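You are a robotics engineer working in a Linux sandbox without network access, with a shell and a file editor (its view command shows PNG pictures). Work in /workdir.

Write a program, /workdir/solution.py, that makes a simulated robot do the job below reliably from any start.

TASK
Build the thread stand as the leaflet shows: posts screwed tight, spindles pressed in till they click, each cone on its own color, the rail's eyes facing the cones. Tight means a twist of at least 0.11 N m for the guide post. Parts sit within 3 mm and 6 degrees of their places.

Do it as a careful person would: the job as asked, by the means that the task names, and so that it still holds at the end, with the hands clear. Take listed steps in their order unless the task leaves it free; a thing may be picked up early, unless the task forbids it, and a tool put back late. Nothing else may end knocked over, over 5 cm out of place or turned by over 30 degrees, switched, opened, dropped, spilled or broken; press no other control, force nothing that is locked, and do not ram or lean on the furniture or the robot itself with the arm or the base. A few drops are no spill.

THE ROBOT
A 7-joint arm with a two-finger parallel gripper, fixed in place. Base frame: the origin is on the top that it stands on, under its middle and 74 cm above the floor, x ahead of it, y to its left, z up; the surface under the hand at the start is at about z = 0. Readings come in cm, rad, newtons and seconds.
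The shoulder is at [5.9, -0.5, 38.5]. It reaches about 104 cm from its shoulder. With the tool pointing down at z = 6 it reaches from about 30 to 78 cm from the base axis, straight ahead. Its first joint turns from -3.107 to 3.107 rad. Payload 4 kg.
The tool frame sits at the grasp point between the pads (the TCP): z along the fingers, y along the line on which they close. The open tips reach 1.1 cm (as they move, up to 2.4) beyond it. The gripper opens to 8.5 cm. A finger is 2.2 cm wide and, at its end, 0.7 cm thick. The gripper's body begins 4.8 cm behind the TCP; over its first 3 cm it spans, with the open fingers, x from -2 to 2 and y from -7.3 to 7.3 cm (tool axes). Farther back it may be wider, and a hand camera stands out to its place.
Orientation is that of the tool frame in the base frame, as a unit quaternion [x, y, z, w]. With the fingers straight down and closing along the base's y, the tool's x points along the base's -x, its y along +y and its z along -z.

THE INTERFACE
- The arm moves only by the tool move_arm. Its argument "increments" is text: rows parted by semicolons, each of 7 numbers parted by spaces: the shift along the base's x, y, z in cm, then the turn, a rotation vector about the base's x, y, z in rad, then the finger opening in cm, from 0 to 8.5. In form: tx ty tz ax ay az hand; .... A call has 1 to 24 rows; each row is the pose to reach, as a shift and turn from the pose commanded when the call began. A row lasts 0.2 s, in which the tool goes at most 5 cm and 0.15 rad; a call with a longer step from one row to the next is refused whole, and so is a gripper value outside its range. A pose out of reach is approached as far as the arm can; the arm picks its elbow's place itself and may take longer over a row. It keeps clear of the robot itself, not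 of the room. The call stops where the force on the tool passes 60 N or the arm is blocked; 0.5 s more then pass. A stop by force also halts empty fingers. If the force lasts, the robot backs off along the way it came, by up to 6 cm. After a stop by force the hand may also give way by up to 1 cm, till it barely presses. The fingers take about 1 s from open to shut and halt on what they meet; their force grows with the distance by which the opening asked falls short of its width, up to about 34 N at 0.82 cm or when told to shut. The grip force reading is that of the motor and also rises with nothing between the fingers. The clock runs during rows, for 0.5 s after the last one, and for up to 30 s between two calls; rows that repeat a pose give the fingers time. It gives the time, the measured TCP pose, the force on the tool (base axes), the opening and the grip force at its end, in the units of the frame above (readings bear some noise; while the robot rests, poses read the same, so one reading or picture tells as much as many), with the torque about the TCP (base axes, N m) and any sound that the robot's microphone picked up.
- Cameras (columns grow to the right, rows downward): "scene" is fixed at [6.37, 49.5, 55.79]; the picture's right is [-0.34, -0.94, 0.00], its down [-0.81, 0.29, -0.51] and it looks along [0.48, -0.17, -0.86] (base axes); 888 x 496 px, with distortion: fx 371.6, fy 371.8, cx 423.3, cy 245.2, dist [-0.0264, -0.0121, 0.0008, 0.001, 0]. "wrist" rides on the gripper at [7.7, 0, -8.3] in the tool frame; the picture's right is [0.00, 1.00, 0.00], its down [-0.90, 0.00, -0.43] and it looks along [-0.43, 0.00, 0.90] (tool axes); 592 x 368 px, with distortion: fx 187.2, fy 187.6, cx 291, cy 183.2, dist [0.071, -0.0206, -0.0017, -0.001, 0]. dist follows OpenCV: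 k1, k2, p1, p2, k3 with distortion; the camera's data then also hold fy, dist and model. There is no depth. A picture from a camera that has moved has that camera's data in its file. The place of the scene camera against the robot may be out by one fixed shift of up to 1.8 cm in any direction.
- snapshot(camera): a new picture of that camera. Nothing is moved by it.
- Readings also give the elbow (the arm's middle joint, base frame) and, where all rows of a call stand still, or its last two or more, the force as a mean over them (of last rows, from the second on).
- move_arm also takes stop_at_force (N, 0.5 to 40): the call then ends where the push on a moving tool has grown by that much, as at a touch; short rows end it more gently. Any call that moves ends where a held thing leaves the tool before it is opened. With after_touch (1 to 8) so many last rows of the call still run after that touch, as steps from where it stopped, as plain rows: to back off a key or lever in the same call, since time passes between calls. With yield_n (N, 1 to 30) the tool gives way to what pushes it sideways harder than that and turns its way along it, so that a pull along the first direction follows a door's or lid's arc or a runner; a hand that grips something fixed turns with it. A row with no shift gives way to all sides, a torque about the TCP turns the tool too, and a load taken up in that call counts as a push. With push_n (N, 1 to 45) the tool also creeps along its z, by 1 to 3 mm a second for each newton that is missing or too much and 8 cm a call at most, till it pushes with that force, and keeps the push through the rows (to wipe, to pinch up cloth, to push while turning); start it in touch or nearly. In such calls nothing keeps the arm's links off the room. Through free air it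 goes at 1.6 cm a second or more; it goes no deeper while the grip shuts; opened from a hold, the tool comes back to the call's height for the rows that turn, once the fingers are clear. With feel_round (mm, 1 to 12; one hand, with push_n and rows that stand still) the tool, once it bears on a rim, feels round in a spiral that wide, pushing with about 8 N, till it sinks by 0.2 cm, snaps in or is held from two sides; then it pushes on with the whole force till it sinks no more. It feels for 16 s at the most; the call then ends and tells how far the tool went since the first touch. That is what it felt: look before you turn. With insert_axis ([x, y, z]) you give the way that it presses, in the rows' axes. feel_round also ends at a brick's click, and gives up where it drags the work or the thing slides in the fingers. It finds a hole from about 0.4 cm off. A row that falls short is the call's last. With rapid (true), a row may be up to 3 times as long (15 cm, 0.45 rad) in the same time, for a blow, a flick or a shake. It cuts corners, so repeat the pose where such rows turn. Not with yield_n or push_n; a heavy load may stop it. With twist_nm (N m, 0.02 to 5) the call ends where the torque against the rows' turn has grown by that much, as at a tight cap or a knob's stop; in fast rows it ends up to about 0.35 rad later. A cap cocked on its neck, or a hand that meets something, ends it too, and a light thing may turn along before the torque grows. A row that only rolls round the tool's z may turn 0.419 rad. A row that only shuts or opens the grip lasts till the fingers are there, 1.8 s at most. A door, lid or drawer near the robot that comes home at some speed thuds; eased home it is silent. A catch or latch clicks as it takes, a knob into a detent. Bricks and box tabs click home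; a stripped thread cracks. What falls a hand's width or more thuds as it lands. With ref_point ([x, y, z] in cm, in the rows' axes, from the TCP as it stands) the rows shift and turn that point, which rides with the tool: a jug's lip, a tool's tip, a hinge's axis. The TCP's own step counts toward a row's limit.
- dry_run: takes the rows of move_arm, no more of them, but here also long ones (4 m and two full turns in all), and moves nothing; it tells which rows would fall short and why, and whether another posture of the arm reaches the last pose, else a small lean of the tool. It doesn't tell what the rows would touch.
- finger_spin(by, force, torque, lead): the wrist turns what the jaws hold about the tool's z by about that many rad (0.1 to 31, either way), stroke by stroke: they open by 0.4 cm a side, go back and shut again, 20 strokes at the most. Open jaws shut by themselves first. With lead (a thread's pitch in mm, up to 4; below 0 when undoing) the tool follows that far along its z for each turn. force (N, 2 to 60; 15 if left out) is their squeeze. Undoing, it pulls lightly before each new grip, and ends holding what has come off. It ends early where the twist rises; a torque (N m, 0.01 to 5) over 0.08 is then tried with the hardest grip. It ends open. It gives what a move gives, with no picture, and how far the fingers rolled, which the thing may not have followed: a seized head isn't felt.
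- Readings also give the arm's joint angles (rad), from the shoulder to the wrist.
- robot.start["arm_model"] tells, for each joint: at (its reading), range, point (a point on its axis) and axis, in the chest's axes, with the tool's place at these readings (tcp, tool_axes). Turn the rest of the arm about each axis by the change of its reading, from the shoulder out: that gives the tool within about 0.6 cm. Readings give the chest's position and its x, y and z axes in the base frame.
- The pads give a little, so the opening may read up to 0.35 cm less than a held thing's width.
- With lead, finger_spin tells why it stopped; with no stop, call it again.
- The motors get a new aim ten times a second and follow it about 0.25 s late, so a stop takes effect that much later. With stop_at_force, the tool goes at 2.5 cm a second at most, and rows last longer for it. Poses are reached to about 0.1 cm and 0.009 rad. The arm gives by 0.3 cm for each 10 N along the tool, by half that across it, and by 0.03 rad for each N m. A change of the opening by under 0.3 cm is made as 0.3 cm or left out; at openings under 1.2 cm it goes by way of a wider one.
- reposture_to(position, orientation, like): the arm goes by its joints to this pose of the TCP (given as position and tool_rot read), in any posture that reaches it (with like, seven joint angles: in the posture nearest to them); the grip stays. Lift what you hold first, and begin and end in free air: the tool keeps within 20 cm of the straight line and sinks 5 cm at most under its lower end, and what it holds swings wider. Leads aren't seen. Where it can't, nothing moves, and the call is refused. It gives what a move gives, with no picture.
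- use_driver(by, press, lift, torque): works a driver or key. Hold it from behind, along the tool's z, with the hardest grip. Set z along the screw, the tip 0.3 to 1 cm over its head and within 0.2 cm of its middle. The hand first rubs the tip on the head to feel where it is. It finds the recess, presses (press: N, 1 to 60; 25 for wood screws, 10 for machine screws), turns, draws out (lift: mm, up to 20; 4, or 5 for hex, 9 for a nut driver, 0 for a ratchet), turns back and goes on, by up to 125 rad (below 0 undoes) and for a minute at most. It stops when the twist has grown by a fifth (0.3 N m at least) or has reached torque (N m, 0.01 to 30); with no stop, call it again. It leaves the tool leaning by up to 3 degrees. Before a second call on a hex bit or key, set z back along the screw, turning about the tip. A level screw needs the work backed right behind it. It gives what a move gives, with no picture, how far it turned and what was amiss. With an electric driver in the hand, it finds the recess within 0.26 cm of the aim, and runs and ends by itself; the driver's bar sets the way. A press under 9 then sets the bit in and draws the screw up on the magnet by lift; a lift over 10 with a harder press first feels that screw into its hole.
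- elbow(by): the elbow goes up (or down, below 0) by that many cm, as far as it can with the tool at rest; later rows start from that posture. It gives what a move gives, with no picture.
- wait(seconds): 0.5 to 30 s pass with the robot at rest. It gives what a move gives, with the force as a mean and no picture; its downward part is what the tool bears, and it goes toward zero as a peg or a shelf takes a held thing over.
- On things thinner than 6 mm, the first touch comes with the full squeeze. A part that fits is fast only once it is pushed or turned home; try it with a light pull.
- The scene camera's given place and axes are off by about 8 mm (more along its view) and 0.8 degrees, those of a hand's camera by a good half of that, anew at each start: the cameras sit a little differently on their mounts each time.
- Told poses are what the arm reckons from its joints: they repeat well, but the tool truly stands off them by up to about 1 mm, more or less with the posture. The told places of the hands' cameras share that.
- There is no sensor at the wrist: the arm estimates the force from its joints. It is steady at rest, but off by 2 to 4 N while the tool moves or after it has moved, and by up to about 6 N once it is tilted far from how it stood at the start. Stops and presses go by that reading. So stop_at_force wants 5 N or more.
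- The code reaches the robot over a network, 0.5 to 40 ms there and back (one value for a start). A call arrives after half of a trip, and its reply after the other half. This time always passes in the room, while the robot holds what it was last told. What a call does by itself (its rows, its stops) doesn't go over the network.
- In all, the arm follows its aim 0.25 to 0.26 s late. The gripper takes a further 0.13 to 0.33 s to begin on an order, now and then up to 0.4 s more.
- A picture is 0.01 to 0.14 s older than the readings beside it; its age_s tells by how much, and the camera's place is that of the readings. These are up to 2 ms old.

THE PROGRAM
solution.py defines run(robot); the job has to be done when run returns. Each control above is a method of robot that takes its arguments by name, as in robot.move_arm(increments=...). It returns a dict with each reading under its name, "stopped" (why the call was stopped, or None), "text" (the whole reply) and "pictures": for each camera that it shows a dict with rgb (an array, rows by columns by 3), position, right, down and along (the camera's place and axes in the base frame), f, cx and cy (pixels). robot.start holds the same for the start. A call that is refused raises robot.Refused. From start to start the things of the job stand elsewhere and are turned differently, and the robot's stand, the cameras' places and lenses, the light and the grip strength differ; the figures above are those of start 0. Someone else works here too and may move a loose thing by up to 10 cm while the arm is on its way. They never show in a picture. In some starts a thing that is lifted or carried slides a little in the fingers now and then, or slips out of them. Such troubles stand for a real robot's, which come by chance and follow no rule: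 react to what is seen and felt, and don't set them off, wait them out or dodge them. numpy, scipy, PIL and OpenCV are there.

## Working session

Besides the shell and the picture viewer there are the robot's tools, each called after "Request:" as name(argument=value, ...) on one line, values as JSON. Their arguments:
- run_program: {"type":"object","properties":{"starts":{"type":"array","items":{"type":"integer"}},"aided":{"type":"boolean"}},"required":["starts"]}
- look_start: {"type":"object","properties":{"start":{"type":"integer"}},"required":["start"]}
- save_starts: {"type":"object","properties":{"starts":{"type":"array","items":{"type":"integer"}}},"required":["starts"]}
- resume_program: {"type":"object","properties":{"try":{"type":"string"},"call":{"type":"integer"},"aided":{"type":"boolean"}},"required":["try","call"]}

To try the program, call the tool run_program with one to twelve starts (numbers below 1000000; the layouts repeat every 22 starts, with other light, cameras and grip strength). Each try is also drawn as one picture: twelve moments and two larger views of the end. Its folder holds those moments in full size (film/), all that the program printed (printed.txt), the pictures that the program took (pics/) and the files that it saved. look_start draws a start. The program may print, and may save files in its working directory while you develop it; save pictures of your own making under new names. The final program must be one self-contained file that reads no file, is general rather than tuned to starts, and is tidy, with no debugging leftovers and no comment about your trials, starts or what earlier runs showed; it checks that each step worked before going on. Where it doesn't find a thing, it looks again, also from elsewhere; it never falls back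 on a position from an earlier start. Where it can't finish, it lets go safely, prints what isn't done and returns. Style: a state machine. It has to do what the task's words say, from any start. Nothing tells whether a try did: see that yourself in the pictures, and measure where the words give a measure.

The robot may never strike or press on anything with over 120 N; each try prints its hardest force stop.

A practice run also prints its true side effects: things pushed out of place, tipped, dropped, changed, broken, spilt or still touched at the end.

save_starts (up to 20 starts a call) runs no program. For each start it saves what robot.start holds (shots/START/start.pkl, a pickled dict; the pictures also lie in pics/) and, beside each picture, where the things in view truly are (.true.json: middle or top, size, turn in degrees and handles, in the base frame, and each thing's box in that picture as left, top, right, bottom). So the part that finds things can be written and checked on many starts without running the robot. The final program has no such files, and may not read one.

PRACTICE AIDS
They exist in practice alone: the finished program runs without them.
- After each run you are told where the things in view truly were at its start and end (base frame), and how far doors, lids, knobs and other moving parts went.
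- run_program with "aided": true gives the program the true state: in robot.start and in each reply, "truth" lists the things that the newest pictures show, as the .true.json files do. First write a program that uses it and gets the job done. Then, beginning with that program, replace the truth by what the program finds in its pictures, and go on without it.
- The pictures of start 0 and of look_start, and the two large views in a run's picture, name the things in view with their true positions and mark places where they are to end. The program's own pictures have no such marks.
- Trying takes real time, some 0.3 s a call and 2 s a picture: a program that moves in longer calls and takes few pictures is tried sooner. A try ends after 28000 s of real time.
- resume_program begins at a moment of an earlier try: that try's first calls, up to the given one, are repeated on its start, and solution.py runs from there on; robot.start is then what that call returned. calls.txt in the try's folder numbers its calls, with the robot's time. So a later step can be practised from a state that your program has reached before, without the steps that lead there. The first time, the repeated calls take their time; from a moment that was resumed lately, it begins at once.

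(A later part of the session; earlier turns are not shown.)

```bash
cd /workdir && cat src/10_geometry* src/20_shapes*
```

```text
"""Builds the thread stand: posts, spindles, cones, pincushion, rail.

Lengths are in cm, angles in rad, forces in N, all in the robot's base frame.
"""
import re
from itertools import islice

import cv2
import numpy as np
from scipy.ndimage import gaussian_filter1d, minimum_filter1d
from scipy.optimize import least_squares
from scipy.spatial.transform import Rotation

# ---------------------------------------------------------------- geometry

UP = np.array([0.0, 0.0, 1.0])
DEG = np.pi / 180


def unit(v):
    return v / (np.linalg.norm(v, axis=-1, keepdims=True) + 1e-12)


def wrap(angle):
    return (angle + np.pi) % (2 * np.pi) - np.pi


def rot(vector):
    return cv2.Rodrigues(np.asarray(vector, float))[0]


def rotvec(matrix):
    return Rotation.from_matrix(matrix).as_rotvec()


def heading(angle):
    return np.array([np.cos(angle), np.sin(angle), 0.0])


def bearing(vector):
    return np.arctan2(vector[1], vector[0])


def angle_between(a, b):
    return np.arccos(np.clip(unit(a) @ unit(b), -1, 1))


def swing(a, b):
    """The shortest rotation that takes direction a to direction b."""
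    return rot(unit(np.cross(a, b) + [1e-9, 0, 0]) * angle_between(a, b))


def at_height(point, z):
    return np.array([point[0], point[1], z])


def circle(x, y, z, radius, count):
    """Points on a level circle, and its tangents there."""
    t = np.linspace(0, 2 * np.pi, count, endpoint=False)
    return (np.c_[x + radius * np.cos(t), y + radius * np.sin(t), z + 0 * t],
            np.c_[-np.sin(t), np.cos(t), 0 * t])


def grid(*axes):
    return np.stack(np.meshgrid(*axes, indexing="ij"), -1).reshape(-1, len(axes))


class Pose:
    def __init__(self, p, R=np.eye(3)):
        self.p, self.R = np.array(p, float), np.array(R, float)

    def __call__(self, points):
        return np.asarray(points, float) @ self.R.T + self.p

    def __matmul__(self, other):
        return Pose(self(other.p), self.R @ other.R)

    def local(self, points):
        return (np.asarray(points, float) - self.p) @ self.R

    def inverse(self):
        return Pose(-self.p @ self.R, self.R.T)

    def shifted(self, shift):
        return Pose(self.p + shift, self.R)

    def nudged(self, step):
        """Shifted by step[:3] and turned by step[3:], both in its own axes."""
        return Pose(self(step[:3]), self.R @ rot(step[3:6]))

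    @property
    def axis(self):
        return self.R[:, 2]

    @property
    def yaw(self):
        return bearing(self.R[:, 0])


def level(point, yaw=0.0):
    return Pose(point, rot(yaw * UP))


# ---------------------------------------------------------------- the things

MAT_TOP, HOLDER_TOP, BASE_TOP = 1.3, 2.7, 3.9
MAT_HALF = np.array([44.0, 19.0])  # its y points to the robot's side
LEAFLET_TOP, LEAFLET_LEAN = 27.0, 66 * DEG
# The base's frame: origin in the yellow ring, x toward the brass ring, y toward the studs.
BOARD_MIDDLE, BOARD_HALF = np.array([3.3, 2.5]), np.array([16.5, 6.5])
RINGS = {"pink": (-8.21, 0.0), "yellow": (0.0, 0.0), "blue": (8.21, 0.0)}
RING_RADII = (2.1, 3.5)
STUDS = ((-10.21, 7.02), (10.21, 7.02))
STUD_HEIGHT, THREAD = 1.2, 0.4  # the thread takes a post down the last of the way
BRASS_RING, BRASS_RADIUS, BRASS_HEIGHT = (16.15, 0.5), 2.75, 0.8


class Block:
    """A convex solid, given by its faces' normals and offsets in a frame."""

    def __init__(self, pose, normals, offsets):
        self.pose, self.normals, self.offsets = pose, np.array(normals, float), np.array(offsets, float)

    @classmethod
    def between(cls, pose, low, high):
        return cls(pose, np.vstack([np.eye(3), -np.eye(3)]), np.r_[high, -np.array(low)])

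    def distance(self, points):
        return (self.pose.local(points) @ self.normals.T - self.offsets).max(-1)


class Bank:
    """Everything beyond the clear table on the robot's side of the mat: it rises as the leaflet leans."""

    def __init__(self, mat, stations, clear):
        self.mat, self.stations, self.clear = mat, stations, clear

    def distance(self, points):
        q = self.mat.local(points)
        front = MAT_HALF[1] + np.interp(q[..., 0], self.stations, self.clear)
        return np.maximum((front - q[..., 1]) * np.sin(LEAFLET_LEAN) + points[..., 2] * np.cos(LEAFLET_LEAN),
                          points[..., 2] - LEAFLET_TOP)


class Lathe:
    """A round part along its z.

    The profile lists (height, radius, material above), where "any" is any colour but the part's own and a "shaded"
    stretch is seldom seen; body is the span of heights in the part's own colours; marks are circles that show on it:
    (height, radius, way out as radial and axial, material within).
    """

    def __init__(self, profile, body, marks=()):
        self.h, self.r = np.array([row[:2] for row in profile], float).T
        self.h += 1e-4 * np.arange(len(profile))
        self.materials = [row[2] for row in profile]
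        self.length = self.h[-1]
        self.body, self.marks = body, marks
        self.colours = sorted(set(self.materials) - {"any", "shaded"})
        h, r, rows = np.r_[0, self.h, self.length], np.r_[0, self.r, 0], []
        for i, material in enumerate([self.materials[0], *self.materials]):
            rise, flare = h[i + 1] - h[i], r[i + 1] - r[i]
            width = np.hypot(rise, flare)
            turns = np.array([-50, 0, 50] if rise > 2 * abs(flare) else [-135, -45, 45, 135]) * DEG
            steps = min(int(np.ceil(width / 0.9)), 10)
            for t, turn in grid((np.arange(steps) + 0.5) / steps, turns):
                radius = r[i] + t * flare
                rows.append(((h[i] + t * rise, radius, turn, rise / width, -flare / width,
                              radius * width / steps * (turns[1] - turns[0])), material))
        self.patches, self.patch_materials = map(np.array, zip(*rows))

    def radius(self, h):
        return np.interp(h, self.h, self.r)

    def distance(self, points):
        rho, h = np.hypot(points[..., 0], points[..., 1])[..., None], points[..., 2:]
        nearest = np.clip(h, self.h[:-1], self.h[1:])
        return np.hypot(np.maximum(rho - self.radius(nearest), 0), h - nearest).min(-1)

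    def pieces(self):
        """Point sets whose hulls make up the part."""
        rims = [circle(0, 0, h, r, 14)[0] for h, r in zip(self.h, self.r)]
        return [np.vstack(pair) for pair in zip(rims, rims[1:])]

    def balls(self):
        """Rows of x, y, z, radius that fill the part."""
        if self.r.max() < 1:
            h = np.linspace(self.r[0], self.length - self.r[-1], 12)
            return np.c_[0 * h, 0 * h, h, self.radius(h)]
        rims = [circle(0, 0, h, self.radius(h) - 0.5, 10)[0] for h in np.linspace(0.5, self.length - 0.6, 4)]
        return np.c_[np.vstack(rims), np.full(40, 0.5)]

    def hides(self, points, directions):
        steps = np.geomspace(0.12, self.length, 22)[:, None, None]
        q = points + steps * directions
        within = (q[..., 2] > 0) & (q[..., 2] < self.length)
        return (within & (np.hypot(q[..., 0], q[..., 1]) < self.radius(q[..., 2]) - 0.015)).any(0)

    def edges(self, eye):
        """Edge points seen from the eye: (points, tangents, ways out, material within)."""
        rows = []
        rho, phi = np.hypot(*eye[:2]), bearing(eye)
        for i, material in enumerate(self.materials[:-1]):
            rise, flare = self.h[i + 1] - self.h[i], self.r[i + 1] - self.r[i]
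            cosine = (self.r[i] + flare / rise * (eye[2] - self.h[i])) / (rho + 1e-9)
            if rise > 0.5 and abs(cosine) < 1:
                for side in (-1, 1):
                    out = heading(phi + side * np.arccos(cosine))
                    for t in np.linspace(0.1, 0.9, int(3 + 1.5 * rise)):
                        rows.append((out * (self.r[i] + t * flare) + UP * (self.h[i] + t * rise),
                                     out * flare + UP * rise, out, material))
        for i, (h, r) in enumerate(zip(self.h, self.r)):
            lean = UP * np.sign(h - self.length / 2) * 0.7
            material = self.materials[min(i, len(self.h) - 2)]
            rows += [(p, t, np.cross(t, UP) + lean, material) for p, t in zip(*circle(0, 0, h, r, 28))]
        outline = len(rows)
        for h, r, radial, axial, material in self.marks:
            rows += [(p, t, radial * np.cross(t, UP) + axial * UP, material) for p, t in zip(*circle(0, 0, h, r, 20))
                     if (h, material) != (self.h[-1].round(1), "vivid") or (eye - p) @ np.cross(t, UP) < 1]
        points, tangents, outs, materials = map(np.array, zip(*rows))
        to_eye = unit(eye - points)
        keep = ~self.hides(points, to_eye)
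        keep[:outline] &= ~self.hides(points, -to_eye)[:outline]
        return points[keep], tangents[keep], outs[keep], materials[keep]


class Bar(Lathe):
    """The rail: z along it, x toward its eyes, y along its two holes. Its colour is judged on the rod within it."""

    half, holes, eyes = np.array([1.2, 0.65]), (1.4, 21.8), (3.39, 11.6, 19.81)

    def __init__(self):
        super().__init__([(0, 0.6, "teal"), (23.2, 0.6, "teal")], body=(0, 23.2))
        self.block = Block.between(Pose([0, 0, 0]), [*-self.half, 0], [*self.half, self.length])
        self.hole_centres = np.outer(self.holes, UP)

    def radius(self, h):
        return np.full_like(h, self.half[0], float)

    def distance(self, points):
        eyes = [np.linalg.norm(points - [2.3, 0, h], axis=-1) - 1.0 for h in self.eyes]
        return np.min([self.block.distance(points), *eyes], 0)

    def pieces(self):
        return [grid(self.half[0] * np.array([-1, 1]), self.half[1] * np.array([-1, 1]), [h, h + self.length / 4])
                for h in np.arange(4) * self.length / 4]

    def balls(self):
        centres = np.vstack([grid([-0.55, 0.55], [0], np.linspace(0.65, self.length - 0.65, 16)),
                             grid([2.5], [0], self.eyes)])
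        return np.c_[centres, np.full(len(centres), 0.65)]

    def edges(self, eye):
        axes, half = np.eye(3), np.r_[self.half, self.length / 2]
        middle, rows = UP * half[2], []
        for a, b, along in ((0, 1, 2), (0, 2, 1), (1, 2, 0)):
            for sa, sb in grid([-1, 1], [-1, 1]):
                corner = middle + sa * half[a] * axes[a] + sb * half[b] * axes[b]
                if (sa * (eye - corner)[a] > 0) != (sb * (eye - corner)[b] > 0):
                    rows += [(corner + t * half[along] * axes[along], axes[along], sa * axes[a] + sb * axes[b], "teal")
                             for t in np.linspace(-0.85, 0.85, 30 if along == 2 else 6)]
        face = np.sign(eye[1]) * half[1]
        for h in self.holes:
            for p, t in zip(*circle(0, 0, 0, 0.45, 12)):
                rows.append(([p[0], face, h + p[1]], [t[0], 0, t[1]], [-p[0], 0, -p[1]], "any"))
        for h, radius in grid(self.eyes, [0.48, 0.72]):
            if np.linalg.norm(eye - [2.6, 0, h]) < 16:
                for p, t in zip(*circle(0, 0, 0, radius, 14)):
                    out = np.sign(radius - 0.6) * np.array([p[0], 0, p[1]])
                    rows.append(([2.6 + p[0], 0, h + p[1]], [t[0], 0, t[1]], out, "warm"))
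        return tuple(map(np.array, zip(*rows)))


class Board:
    """The base's markings, as edges to measure it by."""

    def edges(self, eye):
        rows = []
        for colour, (x, y) in RINGS.items():
            for radius, side in zip(RING_RADII, (-1, 1)):
                rows += [(p, t, side * np.cross(t, UP), colour) for p, t in zip(*circle(x, y, 0, radius, 36))]
        for a in (0, 1):
            for side in (-1, 1):
                out, along = side * np.eye(3)[a], np.eye(3)[1 - a]
                edge = np.r_[BOARD_MIDDLE, 0] + out * BOARD_HALF[a]
                if (eye - edge) @ out < -0.5:
                    rows += [(edge + t * BOARD_HALF[1 - a] * along, along, out, "wood")
                             for t in np.linspace(-0.9, 0.9, int(2 * BOARD_HALF[1 - a]))]
        return tuple(map(np.array, zip(*rows)))


def cone_shape(colour):
    return Lathe([(0, 2.68, "any"), (0.3, 2.68, "shaded"), (0.3, 2.38, "shaded"), (0.76, 2.58, colour),
                  (7.96, 2.05, colour), (8.39, 1.8, colour), (8.69, 0.95, "any"), (9.4, 0.95, "any")], body=(0.76, 8.0),
                 marks=[(9.4, 0.64, -1, 0, "light"), (9.4, 0.95, -1, 0, "vivid"), (8.71, 0.95, -1, 1, "vivid"),
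                        (0, 1.05, -1, 0, "light"), (0.76, 2.58, 0.3, -1, "vivid")])


POST = Lathe([(0, 0.9, "any"), (1.6, 0.9, "brown"), (14.5, 0.9, "brown"), (14.5, 0.4, "any"), (15.85, 0.4, "any"),
              (16, 0.25, "any")], body=(1.6, 14.5), marks=[(1.6, 0.9, 0.3, -1, "brown")])
SPINDLE = Lathe([(0, 0.28, "black"), (0.15, 0.4, "black"), (1.3, 0.4, "black"), (1.3, 0.8, "black"),
                 (3.2, 0.8, "black"), (3.4, 0.5, "black"), (8.05, 0.5, "black"), (8.3, 0.3, "black")], body=(0, 8.3))
CUSHION = Lathe([(0, 2.19, "brown"), (2.0, 2.19, "shaded"), (2.0, 1.9, "red"), (2.7, 2.12, "red"), (3.15, 2.05, "red"),
                 (3.6, 1.7, "red"), (3.95, 1.15, "red"), (4.1, 0.3, "red")], body=(0, 4.1),
                marks=[(2.03, 1.91, 1, -0.5, "light")])
RAIL, BOARD = Bar(), Board()
PALM = Block.between(Pose([0, 0, 0]), [-2, -7.3, -12], [2, 7.3, -4.8])  # in the tool's frame


def fingertip(opening):
    """How far the fingertips reach beyond the TCP."""
    return 2.4 - 0.093 * max(opening / 2 - 0.5, 0) ** 2


def hand_pieces(opening):
    """Point sets, in the tool's frame, whose hulls cover the hand in the wrist camera's picture."""
    y, z = opening / 2, fingertip(opening)
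    pieces = [grid([-2, 2.1], [-2, 2], [-7, -4.9])]
    for side in ([1, 1, 1], [1, -1, 1]):
        pad = grid([-1.1, 1.1], [y, y + 0.75], [z - 3.8, z])
        back = np.vstack([grid([-0.8, 0.8], [y + 0.7], [z - 0.5]), grid([-0.8, 0.8], [y + 0.5, y + 1.5], [z - 3.8])])
        joint = np.vstack([grid([-2, 2], [y, y + 1.3], [z - 3.9]), grid([-2, 2], [y - 0.2, y + 3.2], [z - 5.2])])
        pieces += [side * pad, side * back, side * np.vstack([joint, grid([-2, 2], [1.0, 6.5], [-8.0])])]
    return pieces


def hand_balls(opening):
    """Rows of x, y, z, radius that fill the hand and the wrist, in the tool's frame."""
    y, z = opening / 2, fingertip(opening)
    half = [(x, y + 0.38, z - back, 0.42) for x in (-0.7, 0, 0.7) for back in (0.4, 1.2, 2.2)]
    half += [(x, y + 0.8, z - 3.2, 0.8) for x in (-0.5, 0.5)]
    half += [(x, y + out, z - 5.0, 1.1) for x in (-1, 1) for out in (0.8, 2.2)]
    half += [(x, (y + 2.2 + 5.6) / 2 + 0.3, (z - 5.0 - 7.5) / 2, 1.3) for x in (-0.8, 0.8)]
    half += [(x, 5.4 + 0.15 * y, -7.8, 1.4) for x in (-0.7, 0.7)]
    body = [(0, 0, -10.5, 4.3), (0, 0, -14, 4.5), (0, 0, -18, 5), (0, 0, -22, 5), (0, 0, -26.5, 5.2), (0, 0, -31, 6),
            (5, 0, -10.5, 2.3), (8.2, -1.2, -9.8, 2.1), (8.2, 1.2, -9.8, 2.1),
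            (5.5, -2.5, -18, 3), (5.5, 2.5, -18, 3)]
    return np.vstack([half, np.array(half) * [1, -1, 1, 1], body])
```

```bash
cd /workdir && cat src/40_scene*
```

```text
# ---------------------------------------------------------------- what is known of the table

FOUND, CERTAIN = 0.42, 0.6  # figures of measure() from which a part counts as seen, and as plainly seen
UNKNOWN_TOP = 21.0  # until the table is surveyed, the hand stays over this height


class Part:
    def __init__(self, name, shape):
        self.name, self.shape = name, shape
        self.pose = None  # None while its place is unknown
        self.home = False  # whether it was felt or heard to go all the way into its seat
        self.done = False  # and then seen to stay there
        self.setbacks = 0

    def distance(self, points):
        return self.shape.distance(self.pose.local(points))

    @property
    def middle(self):
        return self.pose(UP * self.shape.length / 2)

    @property
    def upright(self):
        return bool(self.pose.axis[2] > np.cos(12 * DEG))


def along(origin, axis):
    """A pose with this z axis whose x is level."""
    x = unit(np.cross(UP, axis)) if abs(axis[2]) < 0.999 else unit(np.cross([0, 1, 0], axis))
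    return Pose(origin, np.column_stack([x, np.cross(axis, x), axis]))


class Scene:
    def __init__(self):
        self.mount = np.zeros(6)
        self.mat_colour = None
        self.base = self.mat = self.bank = None
        self.holders, self.surveyed = [], False
        self.refuted = []  # places where a part was taken to be and was not
        self.posts = [Part("guide post", POST) for _ in STUDS]
        self.spindles = [Part("spindle", SPINDLE) for _ in RINGS]
        self.cones = {colour: Part(colour + " cone", cone_shape(colour)) for colour in RINGS}
        self.cushion, self.rail = Part("pincushion", CUSHION), Part("rail", RAIL)
        self.parts = [*self.cones.values(), self.rail, *self.posts, *self.spindles, self.cushion]

    def others(self, *but):
        return [part for part in self.parts if part.pose and part not in but]

    def board(self):
        return Block.between(self.base, [*(BOARD_MIDDLE - BOARD_HALF), -BASE_TOP], [*(BOARD_MIDDLE + BOARD_HALF), 0])

    def slabs(self):
        """The flat things that parts may rest on, with the heights of their tops."""
        mat = Block.between(self.mat, [*-MAT_HALF, -5], [*MAT_HALF, 0])
        return [(mat, MAT_TOP), *((holder, HOLDER_TOP) for holder in self.holders), (self.board(), BASE_TOP)]

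    def ground(self, points):
        """The height of what lies under points."""
        low = np.asarray(points) * [1, 1, 0] + 0.5 * UP
        return np.max([np.where(slab.distance(low) < 0, top, 0.0) for slab, top in self.slabs()], 0)

    def clearance(self, points, radii, but=(), floors=1.0):
        """The least gap between balls and all that is known; gaps to the flat things count floors times."""
        if not self.surveyed:
            return (points[..., 2] - radii - UNKNOWN_TOP).min(-1)
        flat = [Block(Pose([0, 0, 0]), [UP], [0]), *(slab for slab, _ in self.slabs()),
                Block.between(self.base, [*np.subtract(BRASS_RING, 2.4), -1], [*np.add(BRASS_RING, 2.4), BRASS_HEIGHT]),
                *(Block.between(self.base, [x - 0.3, y - 0.3, -1], [x + 0.3, y + 0.3, STUD_HEIGHT]) for x, y in STUDS)]
        gaps = [(solid.distance(points) - radii).min(-1) * floors for solid in flat]
        gaps += [(solid.distance(points) - radii).min(-1) for solid in [self.bank, *self.others(*but)]]
        return np.min(gaps, 0)

    def learn_colour(self, views):
        """Takes the mat's colour from just round the base."""
        rim = self.base(grid(np.arange(-14, 21), [-7, -6, 11, 12], [MAT_TOP - BASE_TOP]))
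        seen = [view.sample(view.colour, rim) for view in views]
        self.mat_colour = np.median(np.vstack([values[ok] for values, ok in seen]), 0)

    def classify(self, view):
        """Sorts a picture's pixels by material, allowing for its exposure."""
        frame, half = (self.mat, MAT_HALF) if self.mat else (self.base.shifted((MAT_TOP - BASE_TOP) * UP), [30, 16])
        values, ok = view.sample(view.colour, frame(grid(*(np.arange(-h, h) for h in half), [0])))
        ok &= (np.abs(values - self.mat_colour) < [0.08, 0.08, 0.6]).all(-1)
        view.classify([*self.mat_colour[:2], np.median(values[ok, 2]) if ok.sum() > 40 else self.mat_colour[2]])

    def covers(self, part, views, others=None):
        """For each view, where other things hide a part, and where the ring that it belongs in camouflages it."""
        patches = []
        if part is self.cushion:
            patches = [self.base(np.vstack([circle(*BRASS_RING, z, BRASS_RADIUS, 20)[0] for z in (0, BRASS_HEIGHT)]))]
        for colour in set(part.shape.colours) & set(RINGS):
            inner, outer = (self.base(circle(*RINGS[colour], 0, radius, 20)[0]) for radius in RING_RADII)
            patches = np.stack([inner, outer, np.roll(inner, 1, 0), np.roll(outer, 1, 0)], 1)
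        return [view.cover(self.others(part) if others is None else others, patches) for view in views]

    def add_holder(self, parts):
        """A holder lies under parts that stand in a row."""
        feet = np.array([part.pose.p for part in parts if part.pose and part.upright and part.pose.p[2] < 2])
        if len(feet) > 1:
            first, last = max(((a, b) for a in feet for b in feet), key=lambda ab: np.linalg.norm(ab[0] - ab[1]))
            self.holders.append(Block.between(level(at_height(first, 0), bearing(last - first)),
                                              [-2.2, -1.9, 0], [np.linalg.norm(last - first) + 2.2, 1.9, HOLDER_TOP]))

    def sunk_to(self, pose):
        """The height under which a part at this pose is out of sight."""
        return self.ground(pose.p) + 0.05 if pose.axis[2] > 0.9 else -np.inf

    def lying(self, shape, centres, ways):
        """Origins and axes of a part that lies over these points, headed these ways, on the highest things under it."""
        offsets = np.linspace(-0.46, 0.46, 12) * shape.length
        radii = {RAIL: RAIL.half[1], CUSHION: CUSHION.r.max()}.get(shape, shape.radius(offsets + shape.length / 2))
        heights = self.ground(centres[:, None] + offsets[:, None] * ways[:, None]) + radii
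        i, j = grid(range(6), range(6, 12)).T
        slopes = (heights[:, j] - heights[:, i]) / (offsets[j] - offsets[i])
        middles = heights[:, i] - slopes * offsets[i]
        best = np.arange(len(centres)), middles.argmax(1)
        axes = unit(ways + np.outer(slopes[best], UP))
        return centres * [1, 1, 0] + np.outer(middles[best], UP) - shape.length / 2 * axes, axes

    def laid(self, shape, pose, centre, yaw):
        """A pose, turned to a heading and laid down with its middle over a point; the rail lies flat."""
        (origin,), (axis,) = self.lying(shape, centre[None], heading(yaw)[None])
        turned = rot(wrap(yaw - bearing(pose.axis)) * UP) @ pose.R
        if shape is RAIL:
            flat = along(origin, axis)
            return flat @ level([0, 0, 0], np.pi * (flat.R[:, 0] @ turned[:, 0] < 0))
        return Pose(origin, swing(turned[:, 2], axis) @ turned)

    def resting_poses(self, shape, centres, lying):
        """Origins and axes of a part that stands or lies with its middle over these points."""
        if not lying:
            return centres + self.ground(centres)[:, None] * UP, np.tile(UP, (len(centres), 1))
        ways = np.array([heading(a) for a in np.arange(0, 360, 7.5 if shape.length > 10 else 15) * DEG])
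        return self.lying(shape, np.repeat(centres, len(ways), 0), np.tile(ways, (len(centres), 1)))

    def search(self, part, views, near=None, radius=np.inf):
        """Looks for a part anywhere on the table, or near a point; sets its pose and tells whether it is found."""
        shape, part.pose = part.shape, None
        covers = self.covers(part, views)
        cells = self.mat(grid(np.arange(-55, 55, 0.5), np.arange(-21, 32, 0.5), [0])) * [1, 1, 0]
        if near is not None:
            cells = cells[np.linalg.norm((cells - near)[:, :2], axis=-1) < radius]
        cells = cells[self.bank.distance(cells + 2 * UP) > -2]
        shares, guesses = [view.share(shape.colours) for view in views], []
        for lying in ([True] if shape is RAIL else [False, True]):
            rise = shape.radius(np.array(shape.length / 2)) if lying else shape.length / 2
            middles = cells + (self.ground(cells) + rise)[:, None] * UP
            seen = [view.sample(share, middles, cover) for view, share, cover in zip(views, shares, covers)]
            votes = sum(values * ok for values, ok in seen) / (sum(ok for _, ok in seen) + 0.3)
            centres = cells[np.argsort(-votes)[:min((votes > 0.3).sum(), 400 if lying else 3000)]]
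            if len(centres):
                origins, axes = self.resting_poses(shape, centres, lying)
                alike, sight = likeness(shape, origins, axes, views, covers)
                alike, middles = alike * (sight > 0.4), origins + axes * shape.length / 2
                for _ in range(4):
                    i = np.argmax(alike)
                    guesses.append((alike[i], along(origins[i], axes[i])))
                    alike[(np.linalg.norm(middles - middles[i], axis=-1) < 3) & (axes @ axes[i] > 0.5)] = -1
        results = []
        for _, part.pose in [guess for guess in guesses if guess[0] > max(g[0] for g in guesses) - 0.25]:
            quality = self.measure(part, views, rough=True)
            doubts = sum(np.linalg.norm(place - part.middle) < 2 for place in self.refuted)
            results.append((quality - 0.1 * doubts * (quality < CERTAIN), part.pose))
        quality, part.pose = max(results, key=lambda result: result[0], default=(0, None))
        if quality < FOUND:
            part.pose = None
        return part.pose is not None

    def at_rest(self, part, pose):
        """The pose of plain rest that a pose is close to, or None."""
        shape, ground = part.shape, float(self.ground(pose.p))
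        if pose.axis[2] > np.cos(7 * DEG):
            sunk = {(POST, HOLDER_TOP): 1.4, (POST, BASE_TOP): 0 if part.home else -THREAD,
                    (SPINDLE, HOLDER_TOP): 1.3, (SPINDLE, BASE_TOP): 1.25}.get((shape, ground), 0)
            rest = Pose(at_height(pose(UP * shape.length / 2), ground - sunk))
            return rest if abs(rest.p[2] - pose.p[2]) < (1.2 if shape is POST else 0.8) else None
        rest = self.laid(shape, pose, pose(UP * shape.length / 2), bearing(pose.axis))
        askew = np.linalg.norm(rotvec(rest.R @ pose.R.T))
        return rest if askew < (10 if shape is RAIL else 6) * DEG and abs(rest.p[2] - pose.p[2]) < 0.7 else None

    def measure(self, part, views, rough=False):
        """Refines a part's pose, and gives a figure from 0 to 1 for how well the pictures bear it out."""
        shape, upright, results = part.shape, part.upright, []
        covers, floor = self.covers(part, views), self.sunk_to(part.pose)

        def freedom(shift, height, lean, turn):
            frame = level(pose(UP * shape.length / 2), bearing(pose.axis))
            return Freedom(frame, [shift, shift, height, lean, lean, 0 if upright else turn])

        for askew in ((0, 1) if rough else (0,)):
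            pose = part.pose
            if rough:
                loose = freedom(0.8, 0.6 * askew, 0.1 * askew, 0.15)
                pose = improve_likeness(shape, pose, loose, views, covers, floor)
                loose = freedom(0.5, 0.5 * askew, 0.05 * askew, 0.1)
                pose = fit_edges(shape, pose, loose, views, covers, (9, 6, 4), floor)[0]
                pose = self.find_ferrule(pose, views) if shape is POST and not upright else pose
            rest = self.at_rest(part, pose)
            pose, wobble = rest or pose, 0.01 if shape in (POST, SPINDLE) or not upright else 0.002
            tight = freedom(0.5, 0.05, wobble, 0.08) if rest else freedom(0.5, 0.3, 0.03, 0.08)
            pose, met = fit_edges(shape, pose, tight, views, covers, floor=floor)
            alike, sight = likeness(shape, pose.p[None], pose.axis[None], views, covers, floor)
            quality = (2 * alike[0] + met) / 3 * min(sight[0] / 0.3, 1) if alike[0] > 0.2 and met > 0.35 else 0.0
            results.append((quality - 0.05 * (rest is None), pose))
        quality, pose = max(results, key=lambda result: result[0])
        part.pose = self.find_eyes(pose, views) if shape is RAIL and (rough or part.home) else pose
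        return quality

    def measure_held(self, part, tool, view):
        """Refines the pose of a part in the fingers: it may have slid or swung along the pads, and a cone may rock."""
        shape, covers, floor, results = part.shape, self.covers(part, [view], []), self.sunk_to(part.pose), []
        rock, sway = 0.05 if part in self.cones.values() else 0.004, 0 if shape is CUSHION else 0.15
        wide = Freedom(tool @ Pose(1.5 * UP), [0.8, 0.1, 1.0, rock, sway, 0])
        narrow = Freedom(wide.frame, [0.12, 0.08, 0.15, rock / 2, sway / 6, 0.004])
        origins = part.pose.p - np.outer(np.arange(0, 4.1, 0.25), UP)
        alike = likeness(shape, origins, np.tile(part.pose.axis, (len(origins), 1)), [view], covers, floor)[0]
        sagged = Pose(origins[np.argmax(alike)], part.pose.R)
        likeliest = [improve_likeness(shape, pose, wide, [view], covers, floor) for pose in (part.pose, sagged)]
        afar = [fit_edges(shape, pose, wide, [view], covers, (16, 10, 6), floor)[0] for pose in (part.pose, *likeliest)]
        for start in [part.pose, sagged, *afar]:
            pose, met = fit_edges(shape, start, narrow, [view], covers, floor=floor)
            alike = likeness(shape, pose.p[None], pose.axis[None], [view], covers, floor)[0][0]
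            results.append(((alike + met) / 2 - 0.08 * (start is not part.pose), pose))
        quality, part.pose = max(results, key=lambda result: result[0])
        return quality

    def is_missing(self, part, view):
        """Whether a picture has a good sight of a part's place and does not show it there."""
        alike, sight = likeness(part.shape, part.pose.p[None], part.pose.axis[None], [view],
                                self.covers(part, [view]), self.sunk_to(part.pose))
        return sight[0] > 0.5 and alike[0] < 0.12 and np.linalg.norm(part.middle - view.pose.p) < 50

    def move_base(self, pose):
        pose = level(pose.p, pose.yaw)
        for part in self.others():
            if part.done:
                part.pose = pose @ self.base.inverse() @ part.pose
        self.base = pose

    def track_base(self, views):
        """Measures the base anew, and shifts what is fixed on it; tells whether it is seen."""
        known = self.base
        for moved in (False, True):
            if moved:
                guess = search_base(views, known.p, 16)[0]
                self.move_base(Pose(at_height(guess.p, known.p[2]), guess.R))
            covers = [view.cover(self.others()) for view in views]
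            if sum(view.find_edges(BOARD, self.base, cover, 2)[3] for view, cover in zip(views, covers)) < 50:
                break
            base, met = fit_edges(BOARD, self.base, Freedom(self.base, [0.5, 0.5, 0, 0, 0, 0.03]), views, covers,
                                  (12, 8, 5, 3, 2) if moved else (5, 3, 2))
            if met > 0.55:
                self.move_base(base)
                return True
        self.move_base(known)
        return False

    @staticmethod
    def find_eyes(pose, views):
        """The rail's pose with its x on the side where thin rings stand out from what lies within and round them."""
        rings = np.array([np.vstack([circle(2.6, h, 0, r, 12)[0] for h in RAIL.eyes]) for r in (0.15, 0.6, 1.05)])

        def contrast(trial, view, shift):
            (within, wire, without), seen = view.sample(view.colour, trial(rings[..., [0, 2, 1]] + shift * UP))
            return (np.sqrt(((wire - within) * (wire - without) @ [1, 1, 0.25]).clip(0)) * seen.all(0)).sum()

        def evidence(trial):
            return sum(max(contrast(trial, view, shift) for shift in (-0.3, 0, 0.3)) for view in views)

        return max((pose, pose @ level([0, 0, 0], np.pi)), key=evidence)

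    @staticmethod
    def find_ferrule(pose, views):
        """A lying post's pose with its origin at the end where the brass is as wide as the post."""
        off, side, h = grid([0.62, 1.35], [-1, 1], [0.3, 0.6, 0.9, 1.2]).T

        def brass(trial, view):
            across = unit(np.cross(trial.axis, view.pose.p - trial.p))
            blue, seen = view.sample(view.colour[..., 1], trial(np.outer(h, UP)) + np.outer(off * side, across))
            (on, beside), seen = blue.reshape(2, -1), seen.reshape(2, -1).all(0)
            return (beside - on)[seen].sum()

        return max((pose, along(pose(POST.length * UP), -pose.axis)),
                   key=lambda trial: sum(brass(trial, view) for view in views))
```

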